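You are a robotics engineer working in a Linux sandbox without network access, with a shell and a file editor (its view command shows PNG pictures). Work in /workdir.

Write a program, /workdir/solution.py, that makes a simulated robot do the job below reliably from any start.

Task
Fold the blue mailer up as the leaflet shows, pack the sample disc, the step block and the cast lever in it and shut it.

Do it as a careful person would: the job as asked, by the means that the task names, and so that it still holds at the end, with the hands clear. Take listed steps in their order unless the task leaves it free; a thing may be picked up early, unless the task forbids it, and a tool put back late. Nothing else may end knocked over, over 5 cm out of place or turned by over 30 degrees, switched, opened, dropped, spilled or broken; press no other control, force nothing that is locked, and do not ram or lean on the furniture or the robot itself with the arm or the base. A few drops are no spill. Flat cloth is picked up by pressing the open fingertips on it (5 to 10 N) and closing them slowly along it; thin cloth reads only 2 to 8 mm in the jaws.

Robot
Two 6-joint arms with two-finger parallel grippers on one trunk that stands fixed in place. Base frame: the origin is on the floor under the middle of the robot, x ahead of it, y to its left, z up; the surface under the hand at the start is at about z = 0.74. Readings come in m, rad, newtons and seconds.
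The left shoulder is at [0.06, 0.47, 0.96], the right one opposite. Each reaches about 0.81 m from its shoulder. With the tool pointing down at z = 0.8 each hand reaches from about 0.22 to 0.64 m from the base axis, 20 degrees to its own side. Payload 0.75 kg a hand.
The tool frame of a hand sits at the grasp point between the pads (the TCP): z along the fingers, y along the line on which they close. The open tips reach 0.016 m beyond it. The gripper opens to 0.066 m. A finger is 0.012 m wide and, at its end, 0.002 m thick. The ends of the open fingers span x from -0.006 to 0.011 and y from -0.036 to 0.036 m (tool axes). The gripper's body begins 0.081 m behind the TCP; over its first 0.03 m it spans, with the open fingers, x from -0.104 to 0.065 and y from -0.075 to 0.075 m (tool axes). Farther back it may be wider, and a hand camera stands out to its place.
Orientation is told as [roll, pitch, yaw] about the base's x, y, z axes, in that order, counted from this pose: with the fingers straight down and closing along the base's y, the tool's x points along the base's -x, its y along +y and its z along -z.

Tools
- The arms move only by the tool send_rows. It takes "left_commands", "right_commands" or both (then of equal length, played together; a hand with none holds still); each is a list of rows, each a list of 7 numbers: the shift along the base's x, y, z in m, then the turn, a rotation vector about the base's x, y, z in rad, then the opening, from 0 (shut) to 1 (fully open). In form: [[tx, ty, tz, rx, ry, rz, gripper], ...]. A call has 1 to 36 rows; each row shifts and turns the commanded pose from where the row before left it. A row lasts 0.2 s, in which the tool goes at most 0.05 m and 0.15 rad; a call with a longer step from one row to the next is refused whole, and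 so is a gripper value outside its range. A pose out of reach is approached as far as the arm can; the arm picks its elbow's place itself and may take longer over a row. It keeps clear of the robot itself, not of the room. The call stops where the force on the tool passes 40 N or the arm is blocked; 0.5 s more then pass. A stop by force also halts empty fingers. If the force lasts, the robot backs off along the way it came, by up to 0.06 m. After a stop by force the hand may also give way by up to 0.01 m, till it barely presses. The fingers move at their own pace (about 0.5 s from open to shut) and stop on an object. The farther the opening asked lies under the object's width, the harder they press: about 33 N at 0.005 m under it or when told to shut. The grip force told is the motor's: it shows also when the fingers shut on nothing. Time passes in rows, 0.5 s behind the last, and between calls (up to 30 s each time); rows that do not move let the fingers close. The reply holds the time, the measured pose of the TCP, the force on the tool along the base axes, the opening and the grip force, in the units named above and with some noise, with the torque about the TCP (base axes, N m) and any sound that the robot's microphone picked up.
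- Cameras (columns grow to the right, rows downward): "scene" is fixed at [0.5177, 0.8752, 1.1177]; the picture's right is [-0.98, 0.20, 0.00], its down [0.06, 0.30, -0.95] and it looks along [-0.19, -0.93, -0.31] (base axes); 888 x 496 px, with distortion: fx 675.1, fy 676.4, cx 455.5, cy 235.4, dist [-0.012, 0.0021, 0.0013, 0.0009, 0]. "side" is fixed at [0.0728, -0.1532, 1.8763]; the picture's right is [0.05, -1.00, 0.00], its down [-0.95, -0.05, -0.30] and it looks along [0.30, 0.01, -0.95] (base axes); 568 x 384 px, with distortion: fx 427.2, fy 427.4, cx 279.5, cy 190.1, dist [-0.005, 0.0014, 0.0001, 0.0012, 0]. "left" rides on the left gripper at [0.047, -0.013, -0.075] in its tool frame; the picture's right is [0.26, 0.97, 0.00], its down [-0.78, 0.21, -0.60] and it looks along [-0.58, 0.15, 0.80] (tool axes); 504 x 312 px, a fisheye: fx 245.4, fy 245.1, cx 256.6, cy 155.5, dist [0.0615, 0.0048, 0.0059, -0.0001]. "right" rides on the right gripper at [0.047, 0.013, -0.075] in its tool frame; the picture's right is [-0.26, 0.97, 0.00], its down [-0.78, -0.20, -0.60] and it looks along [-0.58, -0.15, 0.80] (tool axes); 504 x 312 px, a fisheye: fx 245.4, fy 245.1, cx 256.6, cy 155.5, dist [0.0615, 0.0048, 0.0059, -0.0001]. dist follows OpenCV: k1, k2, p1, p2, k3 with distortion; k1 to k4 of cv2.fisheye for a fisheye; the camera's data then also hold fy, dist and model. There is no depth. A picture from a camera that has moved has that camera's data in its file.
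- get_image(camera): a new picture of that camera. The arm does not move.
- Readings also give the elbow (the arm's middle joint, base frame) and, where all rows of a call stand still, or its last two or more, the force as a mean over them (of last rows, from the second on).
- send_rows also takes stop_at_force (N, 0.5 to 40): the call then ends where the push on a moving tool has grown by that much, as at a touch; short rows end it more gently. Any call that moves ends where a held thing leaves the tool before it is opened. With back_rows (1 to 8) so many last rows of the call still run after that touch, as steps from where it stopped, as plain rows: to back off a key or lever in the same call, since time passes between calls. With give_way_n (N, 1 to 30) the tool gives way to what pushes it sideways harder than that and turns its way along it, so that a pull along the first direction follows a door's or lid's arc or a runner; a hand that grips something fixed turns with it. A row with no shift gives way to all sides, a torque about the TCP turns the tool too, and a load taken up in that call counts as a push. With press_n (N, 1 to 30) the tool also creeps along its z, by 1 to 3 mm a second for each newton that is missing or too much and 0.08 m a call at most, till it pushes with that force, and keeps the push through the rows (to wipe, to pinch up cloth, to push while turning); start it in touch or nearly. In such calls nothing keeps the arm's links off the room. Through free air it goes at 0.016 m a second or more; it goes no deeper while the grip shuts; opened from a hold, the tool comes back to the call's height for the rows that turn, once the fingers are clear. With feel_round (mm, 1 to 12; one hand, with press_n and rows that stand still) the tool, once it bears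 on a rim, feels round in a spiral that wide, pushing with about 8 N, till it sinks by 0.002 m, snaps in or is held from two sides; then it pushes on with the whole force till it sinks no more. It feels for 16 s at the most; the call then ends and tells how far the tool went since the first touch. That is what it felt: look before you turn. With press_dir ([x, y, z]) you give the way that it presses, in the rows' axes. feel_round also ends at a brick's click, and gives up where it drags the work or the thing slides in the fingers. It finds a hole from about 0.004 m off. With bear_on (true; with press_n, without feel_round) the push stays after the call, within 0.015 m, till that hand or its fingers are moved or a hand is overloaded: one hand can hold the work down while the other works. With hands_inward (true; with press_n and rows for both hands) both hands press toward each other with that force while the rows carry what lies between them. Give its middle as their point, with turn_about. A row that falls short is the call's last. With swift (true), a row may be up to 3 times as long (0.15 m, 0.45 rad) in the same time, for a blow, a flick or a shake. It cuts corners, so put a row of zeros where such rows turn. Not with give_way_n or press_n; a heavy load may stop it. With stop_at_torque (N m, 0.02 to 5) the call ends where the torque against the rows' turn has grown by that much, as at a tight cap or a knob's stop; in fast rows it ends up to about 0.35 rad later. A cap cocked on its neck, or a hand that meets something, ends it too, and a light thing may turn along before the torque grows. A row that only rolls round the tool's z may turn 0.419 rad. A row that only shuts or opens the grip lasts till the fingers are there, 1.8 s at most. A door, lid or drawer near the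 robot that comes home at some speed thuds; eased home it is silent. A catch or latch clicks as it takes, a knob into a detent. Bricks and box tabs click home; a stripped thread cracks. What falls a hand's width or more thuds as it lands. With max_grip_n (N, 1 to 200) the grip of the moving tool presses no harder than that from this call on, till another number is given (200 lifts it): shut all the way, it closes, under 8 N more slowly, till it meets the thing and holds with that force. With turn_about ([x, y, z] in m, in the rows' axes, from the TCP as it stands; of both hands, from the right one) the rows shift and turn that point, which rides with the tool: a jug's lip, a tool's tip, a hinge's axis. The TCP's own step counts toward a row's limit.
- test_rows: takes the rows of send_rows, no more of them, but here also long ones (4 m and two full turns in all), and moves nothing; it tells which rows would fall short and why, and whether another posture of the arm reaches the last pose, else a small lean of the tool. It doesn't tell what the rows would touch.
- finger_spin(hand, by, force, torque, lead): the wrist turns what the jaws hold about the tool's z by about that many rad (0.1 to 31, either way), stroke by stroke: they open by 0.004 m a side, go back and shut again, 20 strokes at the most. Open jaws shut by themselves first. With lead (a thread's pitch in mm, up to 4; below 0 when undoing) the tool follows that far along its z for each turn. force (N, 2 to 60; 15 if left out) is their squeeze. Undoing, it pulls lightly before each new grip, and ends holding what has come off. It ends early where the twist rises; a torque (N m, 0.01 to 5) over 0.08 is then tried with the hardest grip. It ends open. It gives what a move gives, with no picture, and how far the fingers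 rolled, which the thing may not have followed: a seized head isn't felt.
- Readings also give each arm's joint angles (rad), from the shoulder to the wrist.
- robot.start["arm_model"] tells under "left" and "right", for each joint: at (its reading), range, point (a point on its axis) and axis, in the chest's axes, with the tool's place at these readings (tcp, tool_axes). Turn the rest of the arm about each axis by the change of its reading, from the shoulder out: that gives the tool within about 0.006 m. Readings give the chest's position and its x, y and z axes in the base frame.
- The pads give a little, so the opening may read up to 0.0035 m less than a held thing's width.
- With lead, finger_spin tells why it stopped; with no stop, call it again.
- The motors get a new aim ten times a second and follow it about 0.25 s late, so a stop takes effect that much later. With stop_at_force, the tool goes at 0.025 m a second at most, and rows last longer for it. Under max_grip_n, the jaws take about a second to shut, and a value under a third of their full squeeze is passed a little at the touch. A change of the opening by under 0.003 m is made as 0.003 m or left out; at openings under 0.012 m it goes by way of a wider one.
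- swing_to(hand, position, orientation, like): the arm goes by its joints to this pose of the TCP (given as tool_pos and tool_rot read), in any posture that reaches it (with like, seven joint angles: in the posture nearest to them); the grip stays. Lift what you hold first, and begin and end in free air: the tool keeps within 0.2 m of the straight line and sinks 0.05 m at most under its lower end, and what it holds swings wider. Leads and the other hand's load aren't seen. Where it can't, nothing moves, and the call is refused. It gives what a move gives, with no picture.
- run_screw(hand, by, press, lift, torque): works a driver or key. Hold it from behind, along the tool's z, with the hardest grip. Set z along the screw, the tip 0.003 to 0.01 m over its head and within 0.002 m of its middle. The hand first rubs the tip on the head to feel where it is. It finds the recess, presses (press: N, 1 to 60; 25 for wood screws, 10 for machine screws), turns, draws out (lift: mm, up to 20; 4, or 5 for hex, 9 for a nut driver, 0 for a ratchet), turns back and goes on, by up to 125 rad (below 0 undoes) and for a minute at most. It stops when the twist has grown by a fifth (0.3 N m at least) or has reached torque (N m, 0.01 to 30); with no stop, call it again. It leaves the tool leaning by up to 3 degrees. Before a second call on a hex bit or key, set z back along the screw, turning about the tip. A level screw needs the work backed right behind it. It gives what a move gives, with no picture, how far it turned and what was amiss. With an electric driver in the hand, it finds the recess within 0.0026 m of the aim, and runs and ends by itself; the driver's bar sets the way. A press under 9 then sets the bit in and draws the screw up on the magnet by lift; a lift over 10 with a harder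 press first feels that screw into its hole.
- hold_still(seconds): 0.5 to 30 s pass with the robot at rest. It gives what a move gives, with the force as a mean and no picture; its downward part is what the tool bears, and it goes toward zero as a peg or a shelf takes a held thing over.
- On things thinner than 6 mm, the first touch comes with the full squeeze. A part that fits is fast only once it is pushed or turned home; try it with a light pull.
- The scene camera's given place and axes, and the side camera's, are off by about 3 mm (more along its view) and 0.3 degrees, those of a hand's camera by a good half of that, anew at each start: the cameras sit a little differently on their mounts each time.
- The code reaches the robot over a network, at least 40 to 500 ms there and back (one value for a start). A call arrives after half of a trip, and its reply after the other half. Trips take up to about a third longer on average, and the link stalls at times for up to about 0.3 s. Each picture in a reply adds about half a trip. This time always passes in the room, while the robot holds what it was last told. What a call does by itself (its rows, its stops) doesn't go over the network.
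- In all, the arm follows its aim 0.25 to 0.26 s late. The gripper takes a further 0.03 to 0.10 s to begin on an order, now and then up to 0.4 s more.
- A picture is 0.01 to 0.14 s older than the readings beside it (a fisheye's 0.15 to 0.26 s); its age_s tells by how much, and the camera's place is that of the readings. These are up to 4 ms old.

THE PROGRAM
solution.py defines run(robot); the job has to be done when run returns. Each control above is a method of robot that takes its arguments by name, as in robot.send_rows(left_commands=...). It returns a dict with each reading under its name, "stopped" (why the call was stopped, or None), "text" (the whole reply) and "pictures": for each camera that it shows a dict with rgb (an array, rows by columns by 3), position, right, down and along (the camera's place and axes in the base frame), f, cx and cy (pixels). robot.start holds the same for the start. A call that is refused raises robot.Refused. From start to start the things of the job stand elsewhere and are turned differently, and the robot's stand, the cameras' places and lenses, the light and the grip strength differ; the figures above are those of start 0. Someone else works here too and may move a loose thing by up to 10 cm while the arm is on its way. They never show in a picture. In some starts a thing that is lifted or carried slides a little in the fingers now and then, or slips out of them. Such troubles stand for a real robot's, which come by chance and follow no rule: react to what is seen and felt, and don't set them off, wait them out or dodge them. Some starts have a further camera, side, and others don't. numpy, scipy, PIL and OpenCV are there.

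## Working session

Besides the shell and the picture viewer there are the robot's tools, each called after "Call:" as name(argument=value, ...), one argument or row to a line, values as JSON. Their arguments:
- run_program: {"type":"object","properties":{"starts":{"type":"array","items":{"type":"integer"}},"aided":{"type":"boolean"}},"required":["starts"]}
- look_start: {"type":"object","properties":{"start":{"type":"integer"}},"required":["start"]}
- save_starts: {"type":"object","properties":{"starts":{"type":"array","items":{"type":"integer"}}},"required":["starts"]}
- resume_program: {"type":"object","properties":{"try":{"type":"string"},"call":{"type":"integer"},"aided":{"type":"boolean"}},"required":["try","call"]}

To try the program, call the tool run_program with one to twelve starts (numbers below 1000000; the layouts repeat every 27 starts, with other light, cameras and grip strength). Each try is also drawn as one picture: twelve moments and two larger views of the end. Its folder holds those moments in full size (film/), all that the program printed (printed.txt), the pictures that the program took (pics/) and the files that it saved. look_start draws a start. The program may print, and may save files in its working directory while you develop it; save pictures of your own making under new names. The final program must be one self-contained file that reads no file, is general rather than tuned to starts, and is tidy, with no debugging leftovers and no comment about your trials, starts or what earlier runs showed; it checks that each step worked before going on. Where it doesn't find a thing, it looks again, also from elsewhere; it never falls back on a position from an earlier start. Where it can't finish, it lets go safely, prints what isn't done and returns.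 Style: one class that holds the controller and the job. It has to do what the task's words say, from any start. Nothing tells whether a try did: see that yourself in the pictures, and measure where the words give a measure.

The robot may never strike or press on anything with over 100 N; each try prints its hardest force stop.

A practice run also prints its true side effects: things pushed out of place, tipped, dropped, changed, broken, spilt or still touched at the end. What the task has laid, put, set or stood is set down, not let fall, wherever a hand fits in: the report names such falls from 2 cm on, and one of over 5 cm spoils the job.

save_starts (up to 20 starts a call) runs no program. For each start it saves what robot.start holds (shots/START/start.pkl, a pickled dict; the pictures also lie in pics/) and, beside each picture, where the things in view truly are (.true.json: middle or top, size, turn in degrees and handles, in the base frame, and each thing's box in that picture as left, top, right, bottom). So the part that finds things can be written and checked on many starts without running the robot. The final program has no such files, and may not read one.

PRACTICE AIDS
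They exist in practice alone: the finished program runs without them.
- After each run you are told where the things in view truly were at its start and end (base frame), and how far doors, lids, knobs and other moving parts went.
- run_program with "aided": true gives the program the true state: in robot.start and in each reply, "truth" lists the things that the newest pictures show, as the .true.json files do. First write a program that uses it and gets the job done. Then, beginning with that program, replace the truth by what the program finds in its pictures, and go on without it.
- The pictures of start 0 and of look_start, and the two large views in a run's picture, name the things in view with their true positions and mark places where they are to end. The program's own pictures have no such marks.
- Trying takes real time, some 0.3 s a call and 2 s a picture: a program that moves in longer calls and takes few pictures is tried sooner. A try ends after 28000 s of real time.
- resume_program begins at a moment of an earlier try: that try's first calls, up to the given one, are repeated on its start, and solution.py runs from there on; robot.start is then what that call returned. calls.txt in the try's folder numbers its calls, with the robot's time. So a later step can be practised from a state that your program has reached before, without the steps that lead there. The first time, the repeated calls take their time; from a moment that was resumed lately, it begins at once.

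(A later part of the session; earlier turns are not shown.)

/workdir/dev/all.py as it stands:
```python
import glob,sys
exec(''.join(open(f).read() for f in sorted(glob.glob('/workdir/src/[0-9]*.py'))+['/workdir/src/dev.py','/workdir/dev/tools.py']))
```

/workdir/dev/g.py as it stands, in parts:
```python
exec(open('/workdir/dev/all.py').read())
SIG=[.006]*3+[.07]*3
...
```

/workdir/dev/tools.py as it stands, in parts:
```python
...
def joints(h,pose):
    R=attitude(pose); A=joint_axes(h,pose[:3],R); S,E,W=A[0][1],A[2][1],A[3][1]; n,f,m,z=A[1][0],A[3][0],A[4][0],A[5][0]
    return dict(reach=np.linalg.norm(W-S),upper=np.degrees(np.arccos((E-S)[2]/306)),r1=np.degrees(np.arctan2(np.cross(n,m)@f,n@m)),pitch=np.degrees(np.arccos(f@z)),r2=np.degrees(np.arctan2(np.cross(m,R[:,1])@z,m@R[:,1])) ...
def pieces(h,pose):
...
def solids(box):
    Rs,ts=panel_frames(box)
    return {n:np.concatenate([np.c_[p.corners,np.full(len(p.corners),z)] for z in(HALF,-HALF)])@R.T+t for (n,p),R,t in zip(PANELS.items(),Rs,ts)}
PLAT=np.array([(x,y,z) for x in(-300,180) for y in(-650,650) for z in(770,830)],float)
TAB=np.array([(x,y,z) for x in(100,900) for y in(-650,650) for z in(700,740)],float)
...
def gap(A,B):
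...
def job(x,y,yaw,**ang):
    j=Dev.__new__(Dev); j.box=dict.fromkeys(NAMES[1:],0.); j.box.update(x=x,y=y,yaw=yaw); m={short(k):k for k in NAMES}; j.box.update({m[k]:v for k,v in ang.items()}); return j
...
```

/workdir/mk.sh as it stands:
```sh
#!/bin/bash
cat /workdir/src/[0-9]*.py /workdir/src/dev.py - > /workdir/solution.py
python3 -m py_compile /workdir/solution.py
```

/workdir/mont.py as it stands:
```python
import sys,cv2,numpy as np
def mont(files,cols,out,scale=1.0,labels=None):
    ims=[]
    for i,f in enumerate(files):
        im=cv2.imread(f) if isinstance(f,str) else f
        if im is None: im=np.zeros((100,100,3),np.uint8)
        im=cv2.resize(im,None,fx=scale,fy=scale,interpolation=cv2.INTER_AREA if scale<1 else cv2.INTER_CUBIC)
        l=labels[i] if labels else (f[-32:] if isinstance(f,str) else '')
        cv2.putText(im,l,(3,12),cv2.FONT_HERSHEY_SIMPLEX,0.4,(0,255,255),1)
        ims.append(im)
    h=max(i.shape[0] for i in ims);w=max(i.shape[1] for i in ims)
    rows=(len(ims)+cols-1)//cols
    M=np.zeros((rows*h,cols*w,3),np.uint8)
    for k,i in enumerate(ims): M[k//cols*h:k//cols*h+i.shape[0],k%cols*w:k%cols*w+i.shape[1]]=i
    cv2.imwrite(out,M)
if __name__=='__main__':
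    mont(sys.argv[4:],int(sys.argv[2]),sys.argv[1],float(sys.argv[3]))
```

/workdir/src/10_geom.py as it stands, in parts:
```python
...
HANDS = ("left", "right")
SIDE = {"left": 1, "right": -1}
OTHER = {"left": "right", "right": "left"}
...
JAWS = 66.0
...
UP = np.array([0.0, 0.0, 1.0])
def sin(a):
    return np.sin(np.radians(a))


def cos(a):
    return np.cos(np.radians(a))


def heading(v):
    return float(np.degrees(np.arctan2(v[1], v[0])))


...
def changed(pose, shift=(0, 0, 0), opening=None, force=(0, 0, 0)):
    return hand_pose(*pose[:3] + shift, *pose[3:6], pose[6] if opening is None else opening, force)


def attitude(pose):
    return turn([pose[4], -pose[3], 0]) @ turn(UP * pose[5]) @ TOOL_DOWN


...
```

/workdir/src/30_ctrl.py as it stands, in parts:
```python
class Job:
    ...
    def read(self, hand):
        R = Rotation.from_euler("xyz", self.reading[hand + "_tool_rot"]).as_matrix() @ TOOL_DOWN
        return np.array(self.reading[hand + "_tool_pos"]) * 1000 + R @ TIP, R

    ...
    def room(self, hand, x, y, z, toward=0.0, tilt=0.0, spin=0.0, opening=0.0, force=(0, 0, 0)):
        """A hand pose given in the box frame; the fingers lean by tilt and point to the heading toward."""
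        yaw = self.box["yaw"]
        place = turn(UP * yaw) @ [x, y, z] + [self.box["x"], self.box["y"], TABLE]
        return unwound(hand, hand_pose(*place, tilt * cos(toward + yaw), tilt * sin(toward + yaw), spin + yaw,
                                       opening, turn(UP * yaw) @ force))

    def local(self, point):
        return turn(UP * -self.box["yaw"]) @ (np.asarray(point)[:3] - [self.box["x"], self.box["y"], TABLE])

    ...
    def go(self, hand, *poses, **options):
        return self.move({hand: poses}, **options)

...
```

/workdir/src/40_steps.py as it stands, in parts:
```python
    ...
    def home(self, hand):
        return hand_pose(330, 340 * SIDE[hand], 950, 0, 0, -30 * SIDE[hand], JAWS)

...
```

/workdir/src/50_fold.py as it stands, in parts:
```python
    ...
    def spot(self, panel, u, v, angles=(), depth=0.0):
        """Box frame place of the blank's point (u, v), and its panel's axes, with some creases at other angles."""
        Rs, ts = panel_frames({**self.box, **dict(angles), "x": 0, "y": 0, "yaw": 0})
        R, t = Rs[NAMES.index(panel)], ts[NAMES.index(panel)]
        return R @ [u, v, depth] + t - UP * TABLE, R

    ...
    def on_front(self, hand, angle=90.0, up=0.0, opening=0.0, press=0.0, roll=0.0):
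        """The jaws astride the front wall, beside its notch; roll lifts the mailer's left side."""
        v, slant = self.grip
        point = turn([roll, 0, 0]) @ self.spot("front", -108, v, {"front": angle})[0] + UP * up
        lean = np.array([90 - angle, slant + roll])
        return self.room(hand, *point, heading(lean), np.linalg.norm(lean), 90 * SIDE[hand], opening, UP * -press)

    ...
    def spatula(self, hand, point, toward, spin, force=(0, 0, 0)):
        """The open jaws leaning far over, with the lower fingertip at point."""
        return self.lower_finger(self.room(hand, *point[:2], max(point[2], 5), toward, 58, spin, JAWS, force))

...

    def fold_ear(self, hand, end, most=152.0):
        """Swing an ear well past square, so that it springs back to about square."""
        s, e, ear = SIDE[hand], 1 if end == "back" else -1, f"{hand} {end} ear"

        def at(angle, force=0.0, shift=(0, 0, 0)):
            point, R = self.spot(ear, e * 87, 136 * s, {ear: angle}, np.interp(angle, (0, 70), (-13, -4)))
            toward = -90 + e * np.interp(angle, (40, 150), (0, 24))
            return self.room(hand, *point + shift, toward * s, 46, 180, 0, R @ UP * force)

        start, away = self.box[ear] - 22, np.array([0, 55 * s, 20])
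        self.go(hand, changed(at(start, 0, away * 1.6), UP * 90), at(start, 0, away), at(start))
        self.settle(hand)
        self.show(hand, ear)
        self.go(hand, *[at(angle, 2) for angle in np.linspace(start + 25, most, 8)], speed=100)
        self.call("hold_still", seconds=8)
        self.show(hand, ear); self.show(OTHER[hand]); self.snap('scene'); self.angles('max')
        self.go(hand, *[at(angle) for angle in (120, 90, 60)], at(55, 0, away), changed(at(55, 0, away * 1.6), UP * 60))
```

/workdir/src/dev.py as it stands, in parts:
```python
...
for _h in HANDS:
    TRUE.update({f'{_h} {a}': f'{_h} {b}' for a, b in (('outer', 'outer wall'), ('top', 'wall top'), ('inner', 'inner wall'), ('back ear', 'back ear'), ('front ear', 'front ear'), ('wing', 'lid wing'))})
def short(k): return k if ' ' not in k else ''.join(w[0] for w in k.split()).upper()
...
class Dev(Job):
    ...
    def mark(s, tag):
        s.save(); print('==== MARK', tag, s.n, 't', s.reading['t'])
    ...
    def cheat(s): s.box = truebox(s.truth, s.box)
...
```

View /workdir/v/a.png

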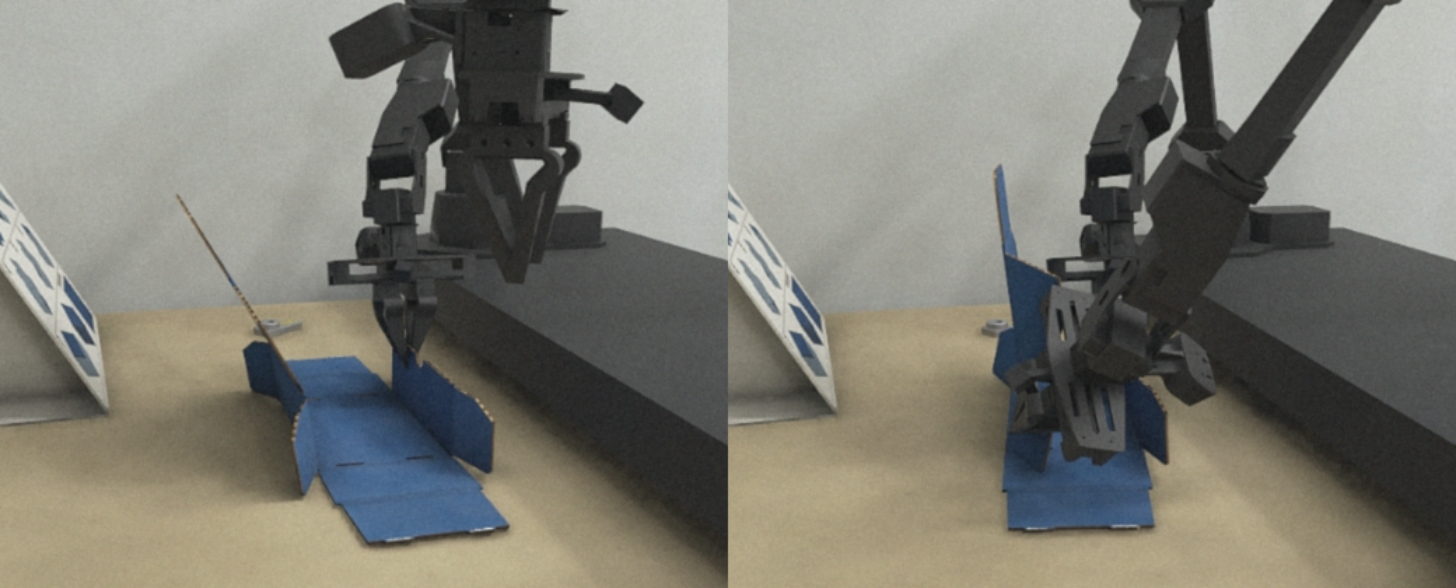

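```bash
cd /workdir; cat >> dev/tools.py <<'EOF'
def gaps(box,poses,only,lim=15):
    S=solids(box) if box else {}; S.update(plat=PLAT,table=TAB); G={h:pieces(h,p) for h,p in poses.items()}; out={}
    others=dict(S)
    if OTHER[only] in G: others.update({'O.'+k:v for k,v in G[OTHER[only]].items()})
    for k,A in G[only].items():
        for n,B in others.items():
            if (k=='upper' and n=='plat') or not (np.maximum(A.min(0)-B.max(0),B.min(0)-A.max(0))<lim).all(): continue
            g=gap(A,B)
            if g<lim: out[('f' if k[:2] in('f+','f-') else k)+'/'+short(n)]=min(g,out.get(('f' if k[:2] in('f+','f-') else k)+'/'+short(n),99))
    return out
class Dry(Dev):
    """runs steps without a robot and reports clearances; self.hook(j,hand,pose) may update the box"""
    def __init__(s,x,y,yaw,**ang):
        s.box=job(x,y,yaw,**ang).box; s.goal={h:s.home(h) for h in HANDS}; s.n=0; s.truth={}; s.hook=None; s.lim=15; s.parts={}
    def move(s,paths,**o):
        for k in range(max(map(len,paths.values()))):
            tg={h:np.array(p[min(k,len(p)-1)],float) for h,p in paths.items()}; st=dict(s.goal)
            n=max(1,int(max(np.linalg.norm((tg[h]-st[h])[:3])/15+np.linalg.norm((tg[h]-st[h])[3:6])/10 for h in tg)))
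            for h in tg:
                if np.abs(tg[h]-st[h])[:7].max()<.5: continue
                worst={}; J=[]
                for i in range(1,n+1):
                    P={**st,**{g:st[g]+(tg[g]-st[g])*i/n for g in tg}}
                    if s.hook: s.hook(s,h,P[h])
                    for kk,g in gaps(s.box,P,h,s.lim).items(): worst[kk]=min(g,worst.get(kk,99))
                    q=joints(h,P[h]); J.append([q['reach'],q['upper'],abs(q['r1']),-q['pitch'],abs(q['r2'])])
                J=np.max(J,0); bad=''.join(f' !{a}{abs(v):.0f}' for a,v,l in zip(('R','u','r1:','p','r2:'),J,(598,78,165,-24,168)) if v>l)
                print(h[0],np.round(s.local(tg[h])).astype(int),bad,' '.join(f'{a}:{g:.0f}' for a,g in worst.items()))
            s.goal.update(tg)
        return True
    def settle(s,*a,**k): pass
    def land(s,*a,**k): return True
    def call(s,*a,**k): return {}
    def show(s,*a): pass
    def snap(s,*a): pass
    def angles(s,*a): pass
    def look(s,*a,**k): pass
    def restart(s,*a): pass
    def pose(s,h): return s.goal[h]
    def width(s,h): return 2.0
EOF
python3 - <<'EOF'
s=open('/workdir/src/50_fold.py').read()
a=s.index('    def fold_ear(self')
s=s[:a]+'''    def fold_ear(self, hand, end, most=152.0):
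        """Swing an ear well past square, so that it springs back to about square."""
        s, ear = SIDE[hand], f"{hand} {end} ear"

        def at(angle, force=0.0, shift=(0, 0, 0)):
            if end == "back":
                point, R = self.spot(ear, 85, 136 * s, {ear: angle}, np.interp(angle, (0, 70), (-12, -4)))
                lean = (np.interp(angle, (40, 150), (-90, -66)) * s, 55, 180)
            else:
                point, R = self.spot(ear, -102, 136 * s, {ear: angle}, np.interp(angle, (0, 70), (-12, -5)))
                lean = (np.interp(angle, (40, 150), (-90, -115)) * s, 26, 90 * s)
            return self.room(hand, *point + shift, *lean, 0, R @ UP * force)

        start = min(self.box[ear], 0) - 8
        behind = np.array([16.0 if end == "back" else -16.0, 3.0 * s, 0.0])
        away = behind + ((0, 50 * s, 15) if end == "back" else (10, 15 * s, 45))
        self.go(hand, changed(at(start, 0, away + [0, 35 * s, 0]), UP * 70), at(start, 0, away), at(start, 0, behind))
        self.settle(hand)
        self.show(hand, ear)
        self.go(hand, *[at(angle, 2) for angle in np.linspace(start + 10, most, 9)], speed=100)
        self.call("hold_still", seconds=8)
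        self.show(hand, ear); self.show(OTHER[hand]); self.snap('scene'); self.angles('max')
        self.go(hand, *[at(angle) for angle in (120, 90, 65)], at(65, 0, (0, 50 * s, 30)), at(65, 0, (0, 90 * s, 90)))
'''
open('/workdir/src/50_fold.py','w').write(s)
exec(open('/workdir/dev/all.py').read())
for hand in ('left',):
    s=SIDE[hand]
    j=Dry(355,0,0,front=90,back=82,lid=-20,LBE=-25,LFE=-17,RBE=-25,RFE=-17)
    j.grip=(-40*s,14*s); j.goal[OTHER[hand]]=j.on_front(OTHER[hand])
    j.fold_ear(hand,'back'); j.box[hand+' back ear']=90; print(); j.fold_ear(hand,'front')
EOF
```

```text
l [113 211 105]  
l [113 176  35]  
l [113 126  20]  f/LBE:0 rail/LW:11 rail/table:11
l [ 92 128  21]  f/LBE:-16 rail/LI:11 rail/LW:14 rail/table:12
l [ 77 136  23]  f/LBE:-1 rail/table:14
l [ 59 137  25]  
l [ 42 130  28]  
l [ 30 117  30]  
l [ 25 102  30]  rail/LI:15
l [25 86 30]  rail/LI:13
l [31 72 29]  rail/LI:12 rail/table:15 d405/LFE:2
l [42 61 28]  rail/LO:12 rail/LT:10 rail/LI:10 rail/table:13 d405/LFE:-15
l [28 78 30]  rail/LT:15 rail/LI:12 rail/table:14 d405/LFE:-2
l [24 99 30]  rail/LI:14
l [ 30 116  30]  
l [ 30 166  60]  
l [ 30 206 120]  

l [-96 180 157]  
l [-96 145  87]  
l [-106  130   42]  !p19 
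l [-84 131  42]  !p21 f/LFE:-4
l [-69 137  42]  !p23 f/LFE:-4
l [-51 136  42]  f/LFE:10
l [-36 128  42]  
l [-25 115  42]  
l [-21 100  42]  
l [-21  86  42]  
l [-27  72  42]  
l [-38  61  42]  f/front:11 f/LFE:12
l [-23  79  42]  
l [-20 100  42]  
l [-27 117  42]  
l [-27 167  72]  
l [-27 207 132]  
```

```bash
cd /workdir; python3 - <<'EOF'
s=open('/workdir/src/50_fold.py').read()
s=s.replace("(-90, -115)) * s, 26, 90 * s)","(-90, -115)) * s, np.interp(angle, (0, 100), (12, 24)), 90 * s)")
s=s.replace("[16.0 if end == \"back\" else -16.0, 3.0 * s, 0.0]","[18.0 if end == \"back\" else -16.0, 4.0 * s, 0.0]")
open('/workdir/src/50_fold.py','w').write(s)
exec(open('/workdir/dev/all.py').read())
for hand in ('left',):
    s=SIDE[hand]
    j=Dry(355,0,0,front=90,back=82,lid=-20,LBE=-25,LFE=-17,RBE=-25,RFE=-17)
    j.grip=(-40*s,14*s); j.goal[OTHER[hand]]=j.on_front(OTHER[hand]); j.lim=10
    j.fold_ear(hand,'front'); j.box[hand+' front ear']=90; print(); j.fold_ear(hand,'back')
EOF
./mk.sh <<'EOF'
def run(robot):
    j=Dev(robot,('049_start20',218)); j.cheat()
    j.grip=(-40,14); j.go('right',j.on_front('right',press=6)); j.look()
    j.fold_ear('left','front'); j.look()
    j.fold_ear('left','back'); j.look(); j.mark('ears')
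EOF
```

```text
l [-96 181 157]  
l [-96 146  87]  
l [-106  131   42]  
l [-84 131  42]  f/LFE:-3
l [-69 137  42]  f/LFE:-6
l [-51 136  42]  f/LFE:8
l [-36 128  42]  
l [-25 115  42]  
l [-21 100  42]  
l [-21  86  42]  
l [-27  72  42]  
l [-38  61  42]  
l [-23  79  42]  
l [-20 100  42]  
l [-27 117  42]  
l [-27 167  72]  
l [-27 207 132]  

l [115 212 105]  
l [115 177  35]  
l [115 127  20]  f/LBE:2
l [ 92 128  21]  f/LBE:-16
l [ 77 136  23]  f/LBE:-1
l [ 59 137  25]  
l [ 42 130  28]  
l [ 30 117  30]  
l [ 25 102  30]  
l [25 86 30]  f/LFE:6
l [31 72 29]  f/LFE:1
l [42 61 28]  f/LFE:2
l [28 78 30]  f/LFE:2
l [24 99 30]  f/LFE:8
l [ 30 116  30]  
l [ 30 166  60]  
l [ 30 206 120]  
```

Call:
resume_program(
  try="049_start20",
  call=218,
  aided=true,
)

```text
start 20: the program ran to its end; ended at 395 s after 17 calls; force stops 0; side effects: labbox front is still touched; picture: runs/051_start20/film.png
truly, at the start (base frame, m): blue mailer middle [0.325, 0.051, 0.741], turned -93.0 degrees; sample disc middle [0.596, 0.25, 0.748], turned -76.0 degrees; blue mailer inside top [0.329, 0.051, 0.743], turned -93.0 degrees; step block middle [0.46, 0.274, 0.748], turned 102.0 degrees; cast lever middle [0.391, -0.224, 0.748], turned -147.0 degrees; blue mailer left inner wall middle [0.335, 0.259, 0.741], turned to 0.0 degrees (shut 90.0, open 0.0); blue mailer left wall top middle [0.333, 0.221, 0.741], turned to 0.0 degrees (shut 90.0, open 0.0); blue mailer left back ear middle [0.425, 0.168, 0.741], turned to 0.0 degrees (shut 90.0, open 0.0); blue mailer left outer wall middle [0.331, 0.184, 0.741], turned to 0.0 degrees (shut 90.0, open 0.0); blue mailer left lid wing middle [0.521, 0.154, 0.741], turned to 0.0 degrees (shut 90.0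, open 0.0); blue mailer right outer wall middle [0.318, -0.082, 0.741], turned to 0.0 degrees (shut 90.0, open 0.0); blue mailer right front ear middle [0.224, -0.067, 0.741], turned to -0.0 degrees (shut 90.0, open 0.0); blue mailer right wall top middle [0.316, -0.12, 0.741], turned to 0.0 degrees (shut 90.0, open 0.0); blue mailer right inner wall middle [0.314, -0.157, 0.741], turned to 0.0 degrees (shut 90.0, open 0.0); blue mailer left front ear middle [0.236, 0.178, 0.741], turned to -0.0 degrees (shut 90.0, open 0.0); blue mailer right back ear middle [0.413, -0.076, 0.741], turned to 0.0 degrees (shut 90.0, open 0.0)
truly, at the end (base frame, m): blue mailer middle [0.354, -0.01, 0.741], turned -92.0 degrees; sample disc middle [0.563, 0.426, 0.748], turned -76.0 degrees; blue mailer inside top [0.358, -0.01, 0.743], turned -92.0 degrees; step block middle [0.626, 0.34, 0.748], turned 100.0 degrees; cast lever middle [0.367, -0.402, 0.748], turned -148.0 degrees; blue mailer front wall middle [0.292, -0.008, 0.776], turned to 90.0 degrees (shut 90.0, open 0.0); blue mailer right front ear middle [0.28, -0.129, 0.775], turned to -17.0 degrees (shut 90.0, open 0.0); blue mailer right outer wall middle [0.35, -0.143, 0.742], turned to 0.5 degrees (shut 90.0, open 0.0); blue mailer left lid wing middle [0.466, 0.099, 0.86], turned to 0.8 degrees (shut 90.0, open 0.0); blue mailer left inner wall middle [0.361, 0.198, 0.742], turned to 0.1 degrees (shut 90.0, open 0.0); blue mailer back wall middle [0.423, -0.012, 0.775], turned to 77.9 degrees (shut 90.0, open 0.0); blue mailer left front ear middle [0.323, 0.082, 0.775], turned to 98.0 degrees (shut 90.0, open 0.0); blue mailer left wall top middle [0.36, 0.161, 0.742], turned to 0.2 degrees (shut 90.0, open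 0.0); blue mailer right wall top middle [0.348, -0.181, 0.742], turned to -0.2 degrees (shut 90.0, open 0.0); blue mailer left back ear middle [0.398, 0.083, 0.78], turned to 91.8 degrees (shut 90.0, open 0.0); blue mailer right back ear middle [0.43, -0.133, 0.772], turned to -24.6 degrees (shut 90.0, open 0.0)
truly, parts that move: blue mailer left inner wall turns from 90 (shut) to 0 (open) degrees: 0 at the start, 0 to 0.1 on the way, 0.1 at the end; blue mailer left wall top turns from 90 (shut) to 0 (open) degrees: 0 at the start, 0 to 0.3 on the way, 0.2 at the end; blue mailer left back ear turns from 90 (shut) to 0 (open) degrees: 0 at the start, -25 to 154.5 on the way, 91.8 at the end; blue mailer left outer wall turns from 90 (shut) to 0 (open) degrees: 0 at the start, 0 to 0.5 on the way, 0 at the end; blue mailer left lid wing turns from 90 (shut) to 0 (open) degrees: 0 at the start, 0 to 0.8 on the way, 0.8 at the end; blue mailer right outer wall turns from 90 (shut) to 0 (open) degrees: 0 at the start, 0 to 0.7 on the way, 0.5 at the end; blue mailer right front ear turns from 90 (shut) to 0 (open) degrees: -0 at the start, -17 to -0 on the way, -17 at the end; blue mailer right wall top turns from 90 (shut) to 0 (open) degrees: 0 at the start, -0.2 to 0 on the way, -0.2 at the end
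resumed; hands differ by [0.3 0.1 0.1] [ 0.3  0.2 -0.1]
220 look TRUE (350,-3,1.0) front=90 back=81 lid=-21 LBE=-25 LFE=-17 RBE=-25 RFE=-17 tilt 0
222 left front ear l at [-105.4  131.8   41.2] err [ 0.5  0.7 -0.6] F [-1.1  1.6  0.5] w 0.0
224 left front ear l at [-41.8  59.9  39.1] err [-3.8 -1.2 -2.9] F [-0.  -1.9 -0.2] w 0.0
224  r at [-61.4 -41.3  47.3] err [-1.3 -3.3 -0.6] F [-0.5 -1.3 -2.5] w 1.8
225 max TRUE (352,-8,-1.0) front=90 back=80 lid=-21 LBE=-25 LFE=165 RBE=-25 RFE=-17 tilt 0
227 look TRUE (352,-8,-1.0) front=90 back=80 lid=-21 LBE=-25 LFE=98 RBE=-25 RFE=-17 tilt 0
230 left back ear l at [114.6 127.1  18. ] err [-0.8  0.3 -1.1] F [-2.5  1.2  3. ] w 0.0
232 left back ear l at [49.5 63.6 31.1] err [6.4 2.9 2.7] F [ 2.1 -1.  -2.8] w 0.0
232  r at [-61.3 -39.3  47. ] err [-0.4 -4.3 -0.9] F [ 0.1 -0.8 -2.7] w 2.0
233 max TRUE (354,-10,-2.0) front=90 back=78 lid=-20 LBE=154 LFE=98 RBE=-25 RFE=-17 tilt 0
235 look TRUE (354,-10,-2.0) front=90 back=78 lid=-20 LBE=92 LFE=98 RBE=-25 RFE=-17 tilt 0
==== MARK ears 235 t 394.1
```

```bash
cd /workdir; cat >> src/50_fold.py <<'EOF'

    def break_side(self, hand):
        """Get under the side panels and swing them up once, which breaks the outer wall's crease."""
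        s, holder, outer = SIDE[hand], OTHER[hand], f"{hand} outer"

        def under(angle, out=0.0, force=0.0):
            point, R = self.spot(f"{hand} inner", -8, (222 + out) * s, {outer: angle}, -3)
            return self.spatula(hand, point, -90 * s, 180, R @ UP * force)

        self.go(hand, changed(under(0, 55), UP * 70), changed(under(0, 45), UP * 6))
        self.settle(hand)
        self.go(holder, self.on_front(holder, 90, 20, roll=4.5 * s), speed=60)
        self.settle(holder)
        self.snap('scene'); self.angles('lifted'); print(self.truth[hand+' inner wall']['centre'])
        self.go(hand, under(0))
        self.settle(hand)
        self.go(holder, self.on_front(holder), self.on_front(holder, press=7), speed=60)
        self.look()
        self.go(hand, *[under(a, 0, 1.5) for a in np.linspace(8, 86, 8)], speed=120, rest=3)
        self.show(hand); self.snap('scene'); self.angles('max')
        self.go(hand, *[under(a) for a in (70, 50, 30)], under(25, 50))

    def roll_side(self, hand):
        """Raise the outer wall, then fold the inner wall over the ears between the jaws until it clicks in."""
        s = SIDE[hand]

        def at(outer, roll, radius=42.0, squeeze=0.0):
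            angles = {f"{hand} outer": outer, f"{hand} top": min(roll, 90), f"{hand} inner": max(roll - 90, 0)}
            point, R = self.spot(f"{hand} inner", -8, (174.1 + radius) * s, angles, -2.0)
            across = 100.5 - s * point[1]
            if roll < 90:
                tilt, opening = np.degrees(np.arccos(np.clip(across / JAWS, cos(55), 1))), JAWS
            else:
                tilt, opening = heading([across, point[2] - 30]), min(JAWS, np.hypot(across, point[2] - 30))
            middle = point + opening / 2 * np.array([0, s * cos(tilt), -sin(tilt)])
            return self.room(hand, *middle, -90 * s, tilt, 180, opening - squeeze, R @ UP * 2 * (roll < 60))

        start = self.box[f"{hand} outer"] - 16
        self.go(hand, at(start, 0, 110), at(start, 0, 50))
        self.go(hand, *[at(a, 0, r) for a, r in zip(np.linspace(start, 90, 6), np.linspace(50, 42, 6))], speed=100)
        self.show(hand); self.snap('scene'); self.angles('up')
        for a in range(15, 181, 15):
            self.go(hand, at(90, a), speed=60)
            self.show(hand); self.snap('scene'); self.angles(a)
        self.go(hand, changed(at(90, 180), 0, 0), rest=4)
        self.show(hand); self.snap('scene'); self.angles('shut')
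        self.go(hand, *[changed(at(90, 180), 0, 30)] * 3, changed(at(90, 180), UP * 70, 30))
EOF
python3 - <<'EOF'
exec(open('/workdir/dev/all.py').read())
hand='left'; s=1
j=Dry(355,0,0,front=90,back=80,lid=-20,LBE=90,LFE=90,RBE=-25,RFE=-17); j.truth={'left inner wall':{'centre':0}}
j.grip=(-40*s,14*s); j.goal[OTHER[hand]]=j.on_front(OTHER[hand]); j.lim=10
j.break_side(hand); j.box['left outer']=45; j.hook=lambda j,h,p: j.box.update({'left outer':90,'left top':90,'left inner':90}) if j.local(p)[1]<140 else None; j.roll_side(hand)
EOF
./mk.sh <<'EOF'
def run(robot):
    j=Dev(robot,('051_start20',235)); j.cheat()
    j.break_side('left'); j.look(); j.mark('broken')
    j.roll_side('left'); j.look(); j.mark('rolled')
EOF
```

```text
l [ -8 259 104]  
l [ -8 249  40]  
r [-62 -44  65]  f/front:-1
0
l [ -8 204  34]  f/table:5 f/LI:2
r [-62 -40  48]  f/front:-1
l [ -8 203  44]  
l [ -8 198  68]  
l [ -8 189  90]  
l [ -8 175 110]  
l [ -8 158 127]  
l [ -8 138 140]  
l [ -8 115 149]  
l [ -8  92 153]  
l [ -8 125 145]  
l [ -8 162 123]  
l [ -8 189  89]  
l [ -8 239 101]  
l [ -8 281  63]  
l [ -8 228  34]  f/table:5
l [ -8 212  55]  f/LI:3
l [ -8 192  72]  
l [ -8 169  84]  
l [ -8 144  91]  f/LI:1
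l [ -8 119  92]  
l [ -8 107  91]  
l [-8 95 87]  
l [-8 84 79]  f/LO:3 f/LFE:7
l [-8 79 72]  f/LO:1 f/LI:8 f/LFE:4
l [-8 76 63]  f/LO:1 f/LI:8 f/LFE:4
l [-8 75 51]  f/LO:1 f/LI:7 f/LFE:4
l [-8 75 46]  !r2:180 f/LO:-21 f/LI:-18 f/LBE:-17 f/LFE:-17 f/LT:-18 f/front:4 d405/LW:3
l [-8 77 41]  f/LO:1 f/LI:8 f/LFE:4
l [-8 80 36]  f/LO:1 f/LI:8 f/LFE:4
l [-8 85 32]  f/LO:1 f/LT:10 f/LI:8 f/LFE:4
l [-8 90 30]  f/LO:1 f/LT:4 f/LI:8 f/LBE:9 f/LFE:4
l [-8 95 29]  f/LO:-4 f/LT:-2 f/LI:1 f/LFE:0 f/LBE:7
l [-8 95 29]  f/LO:-9 f/LT:-8 f/LI:-5 f/LBE:7 f/LFE:-5
l [-8 95 29]  f/LI:10 f/LO:6 f/LT:7 f/LFE:10
l [-8 95 99]  f/LI:10 f/LO:8 f/LT:9 rail/O.fish:8
```

Call:
resume_program(
  try="051_start20",
  call=235,
  aided=true,
)

```text
start 20: the program ran to its end; ended at 452 s after 45 calls; force stops 0; side effects: labbox front is still touched; labbox left inner is still touched; picture: runs/052_start20/film.png
truly, at the start (base frame, m): blue mailer middle [0.325, 0.051, 0.741], turned -93.0 degrees; sample disc middle [0.596, 0.25, 0.748], turned -76.0 degrees; blue mailer inside top [0.329, 0.051, 0.743], turned -93.0 degrees; step block middle [0.46, 0.274, 0.748], turned 102.0 degrees; cast lever middle [0.391, -0.224, 0.748], turned -147.0 degrees; blue mailer left inner wall middle [0.335, 0.259, 0.741], turned to 0.0 degrees (shut 90.0, open 0.0); blue mailer left wall top middle [0.333, 0.221, 0.741], turned to 0.0 degrees (shut 90.0, open 0.0); blue mailer left back ear middle [0.425, 0.168, 0.741], turned to 0.0 degrees (shut 90.0, open 0.0); blue mailer left outer wall middle [0.331, 0.184, 0.741], turned to 0.0 degrees (shut 90.0, open 0.0); blue mailer left lid wing middle [0.521, 0.154, 0.741], turned to 0.0 degrees (shut 90.0, open 0.0); blue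 mailer right outer wall middle [0.318, -0.082, 0.741], turned to 0.0 degrees (shut 90.0, open 0.0); blue mailer right front ear middle [0.224, -0.067, 0.741], turned to -0.0 degrees (shut 90.0, open 0.0); blue mailer right wall top middle [0.316, -0.12, 0.741], turned to 0.0 degrees (shut 90.0, open 0.0); blue mailer right inner wall middle [0.314, -0.157, 0.741], turned to 0.0 degrees (shut 90.0, open 0.0); blue mailer left front ear middle [0.236, 0.178, 0.741], turned to -0.0 degrees (shut 90.0, open 0.0); blue mailer right back ear middle [0.413, -0.076, 0.741], turned to 0.0 degrees (shut 90.0, open 0.0)
truly, at the end (base frame, m): blue mailer middle [0.333, 0.0, 0.747], turned -99.0 degrees; sample disc middle [0.563, 0.426, 0.748], turned -76.0 degrees; blue mailer inside top [0.337, -0.001, 0.749], turned -99.0 degrees; step block middle [0.626, 0.34, 0.748], turned 100.0 degrees; cast lever middle [0.367, -0.402, 0.748], turned -148.0 degrees; blue mailer left inner wall middle [0.347, 0.091, 0.825], turned to 71.3 degrees (shut 90.0, open 0.0); blue mailer front wall middle [0.273, 0.007, 0.781], turned to 92.2 degrees (shut 90.0, open 0.0); blue mailer left wall top middle [0.352, 0.126, 0.819], turned to 39.3 degrees (shut 90.0, open 0.0); blue mailer left front ear middle [0.315, 0.096, 0.785], turned to 90.7 degrees (shut 90.0, open 0.0); blue mailer left outer wall middle [0.35, 0.112, 0.784], turned to 60.9 degrees (shut 90.0, open 0.0); blue mailer left back ear middle [0.386, 0.086, 0.79], turned to 88.2 degrees (shut 90.0, open 0.0); blue mailer right front ear middle [0.247, -0.112, 0.774], turned to -17.1 degrees (shut 90.0, open 0.0); blue mailer left lid wing middle [0.448, 0.089, 0.875], turned to 0.7 degrees (shut 90.0, open 0.0); blue mailer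 right outer wall middle [0.313, -0.132, 0.742], turned to 3.3 degrees (shut 90.0, open 0.0); blue mailer back wall middle [0.399, -0.012, 0.782], turned to 81.7 degrees (shut 90.0, open 0.0); blue mailer lid middle [0.431, -0.022, 0.868], turned to -21.1 degrees (shut 90.0, open 0.0)
truly, parts that move: blue mailer left inner wall turns from 90 (shut) to 0 (open) degrees: 0 at the start, 0 to 107.9 on the way, 71.3 at the end; blue mailer left wall top turns from 90 (shut) to 0 (open) degrees: 0 at the start, 0 to 69.8 on the way, 39.3 at the end; blue mailer left back ear turns from 90 (shut) to 0 (open) degrees: 0 at the start, -25 to 154.5 on the way, 88.2 at the end; blue mailer left outer wall turns from 90 (shut) to 0 (open) degrees: 0 at the start, 0 to 90.6 on the way, 60.9 at the end; blue mailer left lid wing turns from 90 (shut) to 0 (open) degrees: 0 at the start, 0 to 0.8 on the way, 0.7 at the end; blue mailer right outer wall turns from 90 (shut) to 0 (open) degrees: 0 at the start, -0.1 to 3.8 on the way, 3.3 at the end; blue mailer right front ear turns from 90 (shut) to 0 (open) degrees: -0 at the start, -17.1 to -0 on the way, -17.1 at the end; blue mailer right wall top turns from 90 (shut) to 0 (open) degrees: 0 at the start, -0.2 to 0.7 on the way, 0.7 at the end
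E=98 RBE=-22 RFE=-17 tilt 0
256  l at [-10.   85.5  74.4] err [-2.   1.5 -4.9] F [ 3.4 -2.9 -2.9] w 66.0
257 45 TRUE (354,-14,-2.0) front=90 back=78 lid=-20 LO=91 LT=37 LI=13 LBE=93 LFE=98 RBE=-22 RFE=-17 tilt 0
258  l at [-9.8 80.1 64.4] err [-1.8  1.4 -7.2] F [ 0.8 -1.5  0. ] w 66.0
259 60 TRUE (354,-14,-2.0) front=90 back=78 lid=-20 LO=91 LT=56 LI=13 LBE=95 LFE=98 RBE=-22 RFE=-17 tilt 0
260  l at [-9.3 79.  56.3] err [-1.3  2.9 -6.5] F [ 1.6 -2.7 -2.4] w 66.0
261 75 TRUE (354,-14,-2.0) front=90 back=79 lid=-20 LO=91 LT=67 LI=16 LBE=98 LFE=98 RBE=-22 RFE=-17 tilt 0
262  l at [-7.8 76.5 49.8] err [ 0.2  1.7 -1.5] F [ 2.6 -3.7 -4.2] w 66.0
263 90 TRUE (354,-14,-2.0) front=90 back=79 lid=-20 LO=91 LT=70 LI=24 LBE=99 LFE=98 RBE=-22 RFE=-17 tilt 0
   # 264 ['stopped in row 15 (left hand): the arm was blocked; the commanded pose is now the measured one']
264  l at [12.4 78.4 55.5] err [0. 0. 0.] F [ 0.  -0.5 -1.9] w 64.0
265 105 TRUE (349,-24,-15.0) front=91 back=79 lid=-20 LO=88 LT=60 LI=71 LBE=89 LFE=98 RBE=-22 RFE=-17 tilt 0
   # 266 ['stopped in row 6 (left hand): the arm was blocked; the commanded pose is now the measured one']
266  l at [20.4 73.5 63. ] err [0. 0. 0.] F [ 0.  -0.1 -2.9] w 61.2
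267 120 TRUE (346,-28,-22.0) front=91 back=79 lid=-20 LO=88 LT=59 LI=71 LBE=89 LFE=98 RBE=-22 RFE=-17 tilt 0
   # 268 ['stopped in row 6 (left hand): the arm was blocked; the commanded pose is now the measured one']
268  l at [24.7 68.  70.9] err [0. 0. 0.] F [ 0.5 -1.  -6.5] w 52.8
269 135 TRUE (343,-30,-25.0) front=91 back=79 lid=-20 LO=87 LT=59 LI=61 LBE=89 LFE=98 RBE=-22 RFE=-17 tilt 0
271  l at [-34.4  61.9  36. ] err [-26.4 -22.7   3.6] F [ 7.2  6.  -8.4] w 33.2
272 150 TRUE (337,-5,-10.0) front=90 back=80 lid=-20 LO=88 LT=62 LI=87 LBE=89 LFE=93 RBE=-22 RFE=-17 tilt 1
273  l at [-30.3  72.8  28.8] err [-22.3 -16.8  -1.3] F [ 5.6  6.7 -2.3] w 20.2
274 165 TRUE (337,-5,-10.0) front=90 back=81 lid=-20 LO=89 LT=61 LI=96 LBE=89 LFE=93 RBE=-22 RFE=-17 tilt 1
275  l at [-27.4  84.6  24.3] err [-19.4 -10.4  -4.8] F [4.2 3.4 0.5] w 10.0
276 180 TRUE (337,-5,-10.0) front=90 back=81 lid=-20 LO=89 LT=60 LI=106 LBE=89 LFE=91 RBE=-22 RFE=-17 tilt 1
277  l at [-21.3  89.9  24.5] err [-13.3  -5.1  -4.6] F [ 4.4  1.1 -1.6] w 0.0
278 shut TRUE (336,-5,-10.0) front=90 back=81 lid=-20 LO=90 LT=58 LI=108 LBE=89 LFE=91 RBE=-22 RFE=-17 tilt 1
280 look TRUE (333,0,-9.0) front=92 back=82 lid=-21 LO=61 LT=39 LI=71 LBE=88 LFE=91 RO=3 RBE=-22 RFE=-17 tilt 3
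==== MARK rolled 280 t 451.4
```

```bash
cd /workdir; head -22 runs/052_start20/printed.txt
```

```text
resumed; hands differ by [-1.   0.2  0.1] [ 0.3 -0.3 -0.1]
241 lifted TRUE (355,-13,-2.0) front=87 back=78 lid=-20 LBE=92 LFE=98 RO=2 RBE=-24 RFE=-17 tilt 6
[0.364, 0.194, 0.777]
244 look TRUE (354,-14,-2.0) front=90 back=78 lid=-20 LO=4 LT=2 LI=2 LBE=92 LFE=98 RBE=-22 RFE=-17 tilt 0
245  l at [ -8.1  86.9 151.5] err [-0.1 -1.9 -2.2] F [ 1.3 -2.5 -0.3] w 66.0
246 max TRUE (354,-14,-2.0) front=90 back=78 lid=-20 LO=84 LT=7 LI=6 LBE=92 LFE=98 RBE=-22 RFE=-17 tilt 0
248 look TRUE (354,-14,-2.0) front=90 back=78 lid=-20 LO=40 LBE=92 LFE=98 RBE=-22 RFE=-17 tilt 0
==== MARK broken 248 t 410.1
250  l at [ -9.8 117.1  89.6] err [-1.8 -2.1 -2.6] F [ 1.9 -1.7 -1.6] w 66.0
251 up TRUE (354,-14,-2.0) front=90 back=78 lid=-20 LO=90 LT=4 LI=3 LBE=92 LFE=98 RBE=-22 RFE=-17 tilt 0
252  l at [ -9.8 106.2  87.5] err [-1.8 -0.3 -3.5] F [ 1.3 -3.8 -1.4] w 66.0
253 15 TRUE (354,-14,-2.0) front=90 back=78 lid=-20 LO=91 LT=11 LI=9 LBE=92 LFE=98 RBE=-22 RFE=-17 tilt 0
254  l at [-9.8 95.2 82.4] err [-1.8  0.7 -4.2] F [ 2.9 -4.  -3.1] w 65.8
255 30 TRUE (354,-14,-2.0) front=90 back=78 lid=-20 LO=91 LT=22 LI=13 LBE=92 LFE=98 RBE=-22 RFE=-17 tilt 0
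256  l at [-10.   85.5  74.4] err [-2.   1.5 -4.9] F [ 3.4 -2.9 -2.9] w 66.0
257 45 TRUE (354,-14,-2.0) front=90 back=78 lid=-20 LO=91 LT=37 LI=13 LBE=93 LFE=98 RBE=-22 RFE=-17 tilt 0
258  l at [-9.8 80.1 64.4] err [-1.8  1.4 -7.2] F [ 0.8 -1.5  0. ] w 66.0
259 60 TRUE (354,-14,-2.0) front=90 back=78 lid=-20 LO=91 LT=56 LI=13 LBE=95 LFE=98 RBE=-22 RFE=-17 tilt 0
260  l at [-9.3 79.  56.3] err [-1.3  2.9 -6.5] F [ 1.6 -2.7 -2.4] w 66.0
261 75 TRUE (354,-14,-2.0) front=90 back=79 lid=-20 LO=91 LT=67 LI=16 LBE=98 LFE=98 RBE=-22 RFE=-17 tilt 0
262  l at [-7.8 76.5 49.8] err [ 0.2  1.7 -1.5] F [ 2.6 -3.7 -4.2] w 66.0
263 90 TRUE (354,-14,-2.0) front=90 back=79 lid=-20 LO=91 LT=70 LI=24 LBE=99 LFE=98 RBE=-22 RFE=-17 tilt 0
```

```bash
cd /workdir; python3 - <<'EOF'
s=open('/workdir/src/50_fold.py').read()
s=s.replace("""            return self.room(hand, *middle, -90 * s, tilt, 180, opening - squeeze, R @ UP * 2 * (roll < 60))""","""            lean = np.array([10.0, -s * tilt])
            return self.room(hand, *middle, heading(lean), np.linalg.norm(lean), -5 * s * tilt / 55, opening - squeeze, R @ UP * 2 * (roll < 60))""")
s=s.replace("for a in range(15, 181, 15):","for a in (30,60,90,110,130,150,165,180):")
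open('/workdir/src/50_fold.py','w').write(s)
exec(open('/workdir/dev/all.py').read())
hand='left'; s=1
j=Dry(355,0,0,front=90,back=80,lid=-20,LBE=90,LFE=90,RBE=-25,RFE=-17); j.truth={'left inner wall':{'centre':0}}
j.grip=(-40*s,14*s); j.goal[OTHER[hand]]=j.on_front(OTHER[hand]); j.lim=10
j.box['left outer']=45; j.hook=lambda j,h,p: j.box.update({'left outer':90,'left top':90,'left inner':90}) if j.local(p)[1]<140 else None; j.roll_side(hand)
print(attitude(j.room('left',0,0,0,heading([10,-55]),56,-5)))
EOF

```

```text
l [ -8 281  63]  
l [ -8 228  34]  f/table:5
l [ -8 212  55]  f/LI:2
l [ -8 192  72]  f/LI:9
l [ -8 169  84]  
l [ -8 144  91]  f/LI:-0
l [ -8 119  92]  
l [-8 95 87]  
l [-8 79 72]  f/LO:1 f/LI:8 f/LFE:4
l [-8 75 51]  !p20 f/LO:1 f/LI:7 f/LBE:8 f/LFE:4
l [-8 76 44]  !p16 f/LO:1 f/LI:8 f/LBE:10 f/LFE:4
l [-8 79 37]  !p24 f/LO:1 f/LI:8 f/LFE:4
l [-8 85 32]  f/LO:1 f/LT:9 f/LI:8 f/LFE:4
l [-8 90 30]  f/LO:1 f/LT:4 f/LI:8 f/LFE:4
l [-8 95 29]  f/LO:-4 f/LT:-3 f/LI:1 f/LBE:10 f/LFE:-0
l [-8 95 29]  f/LO:-10 f/LT:-8 f/LI:-5 f/LBE:10 f/LFE:-6
l [-8 95 29]  f/LO:5 f/LT:7 f/LFE:9 f/LI:10
l [-8 95 99]  f/LO:7 f/LT:9 f/LI:10 rail/O.fish:8
[[-1.   0.2  0.1]
 [-0.   0.6 -0.8]
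 [-0.2 -0.8 -0.6]]
```

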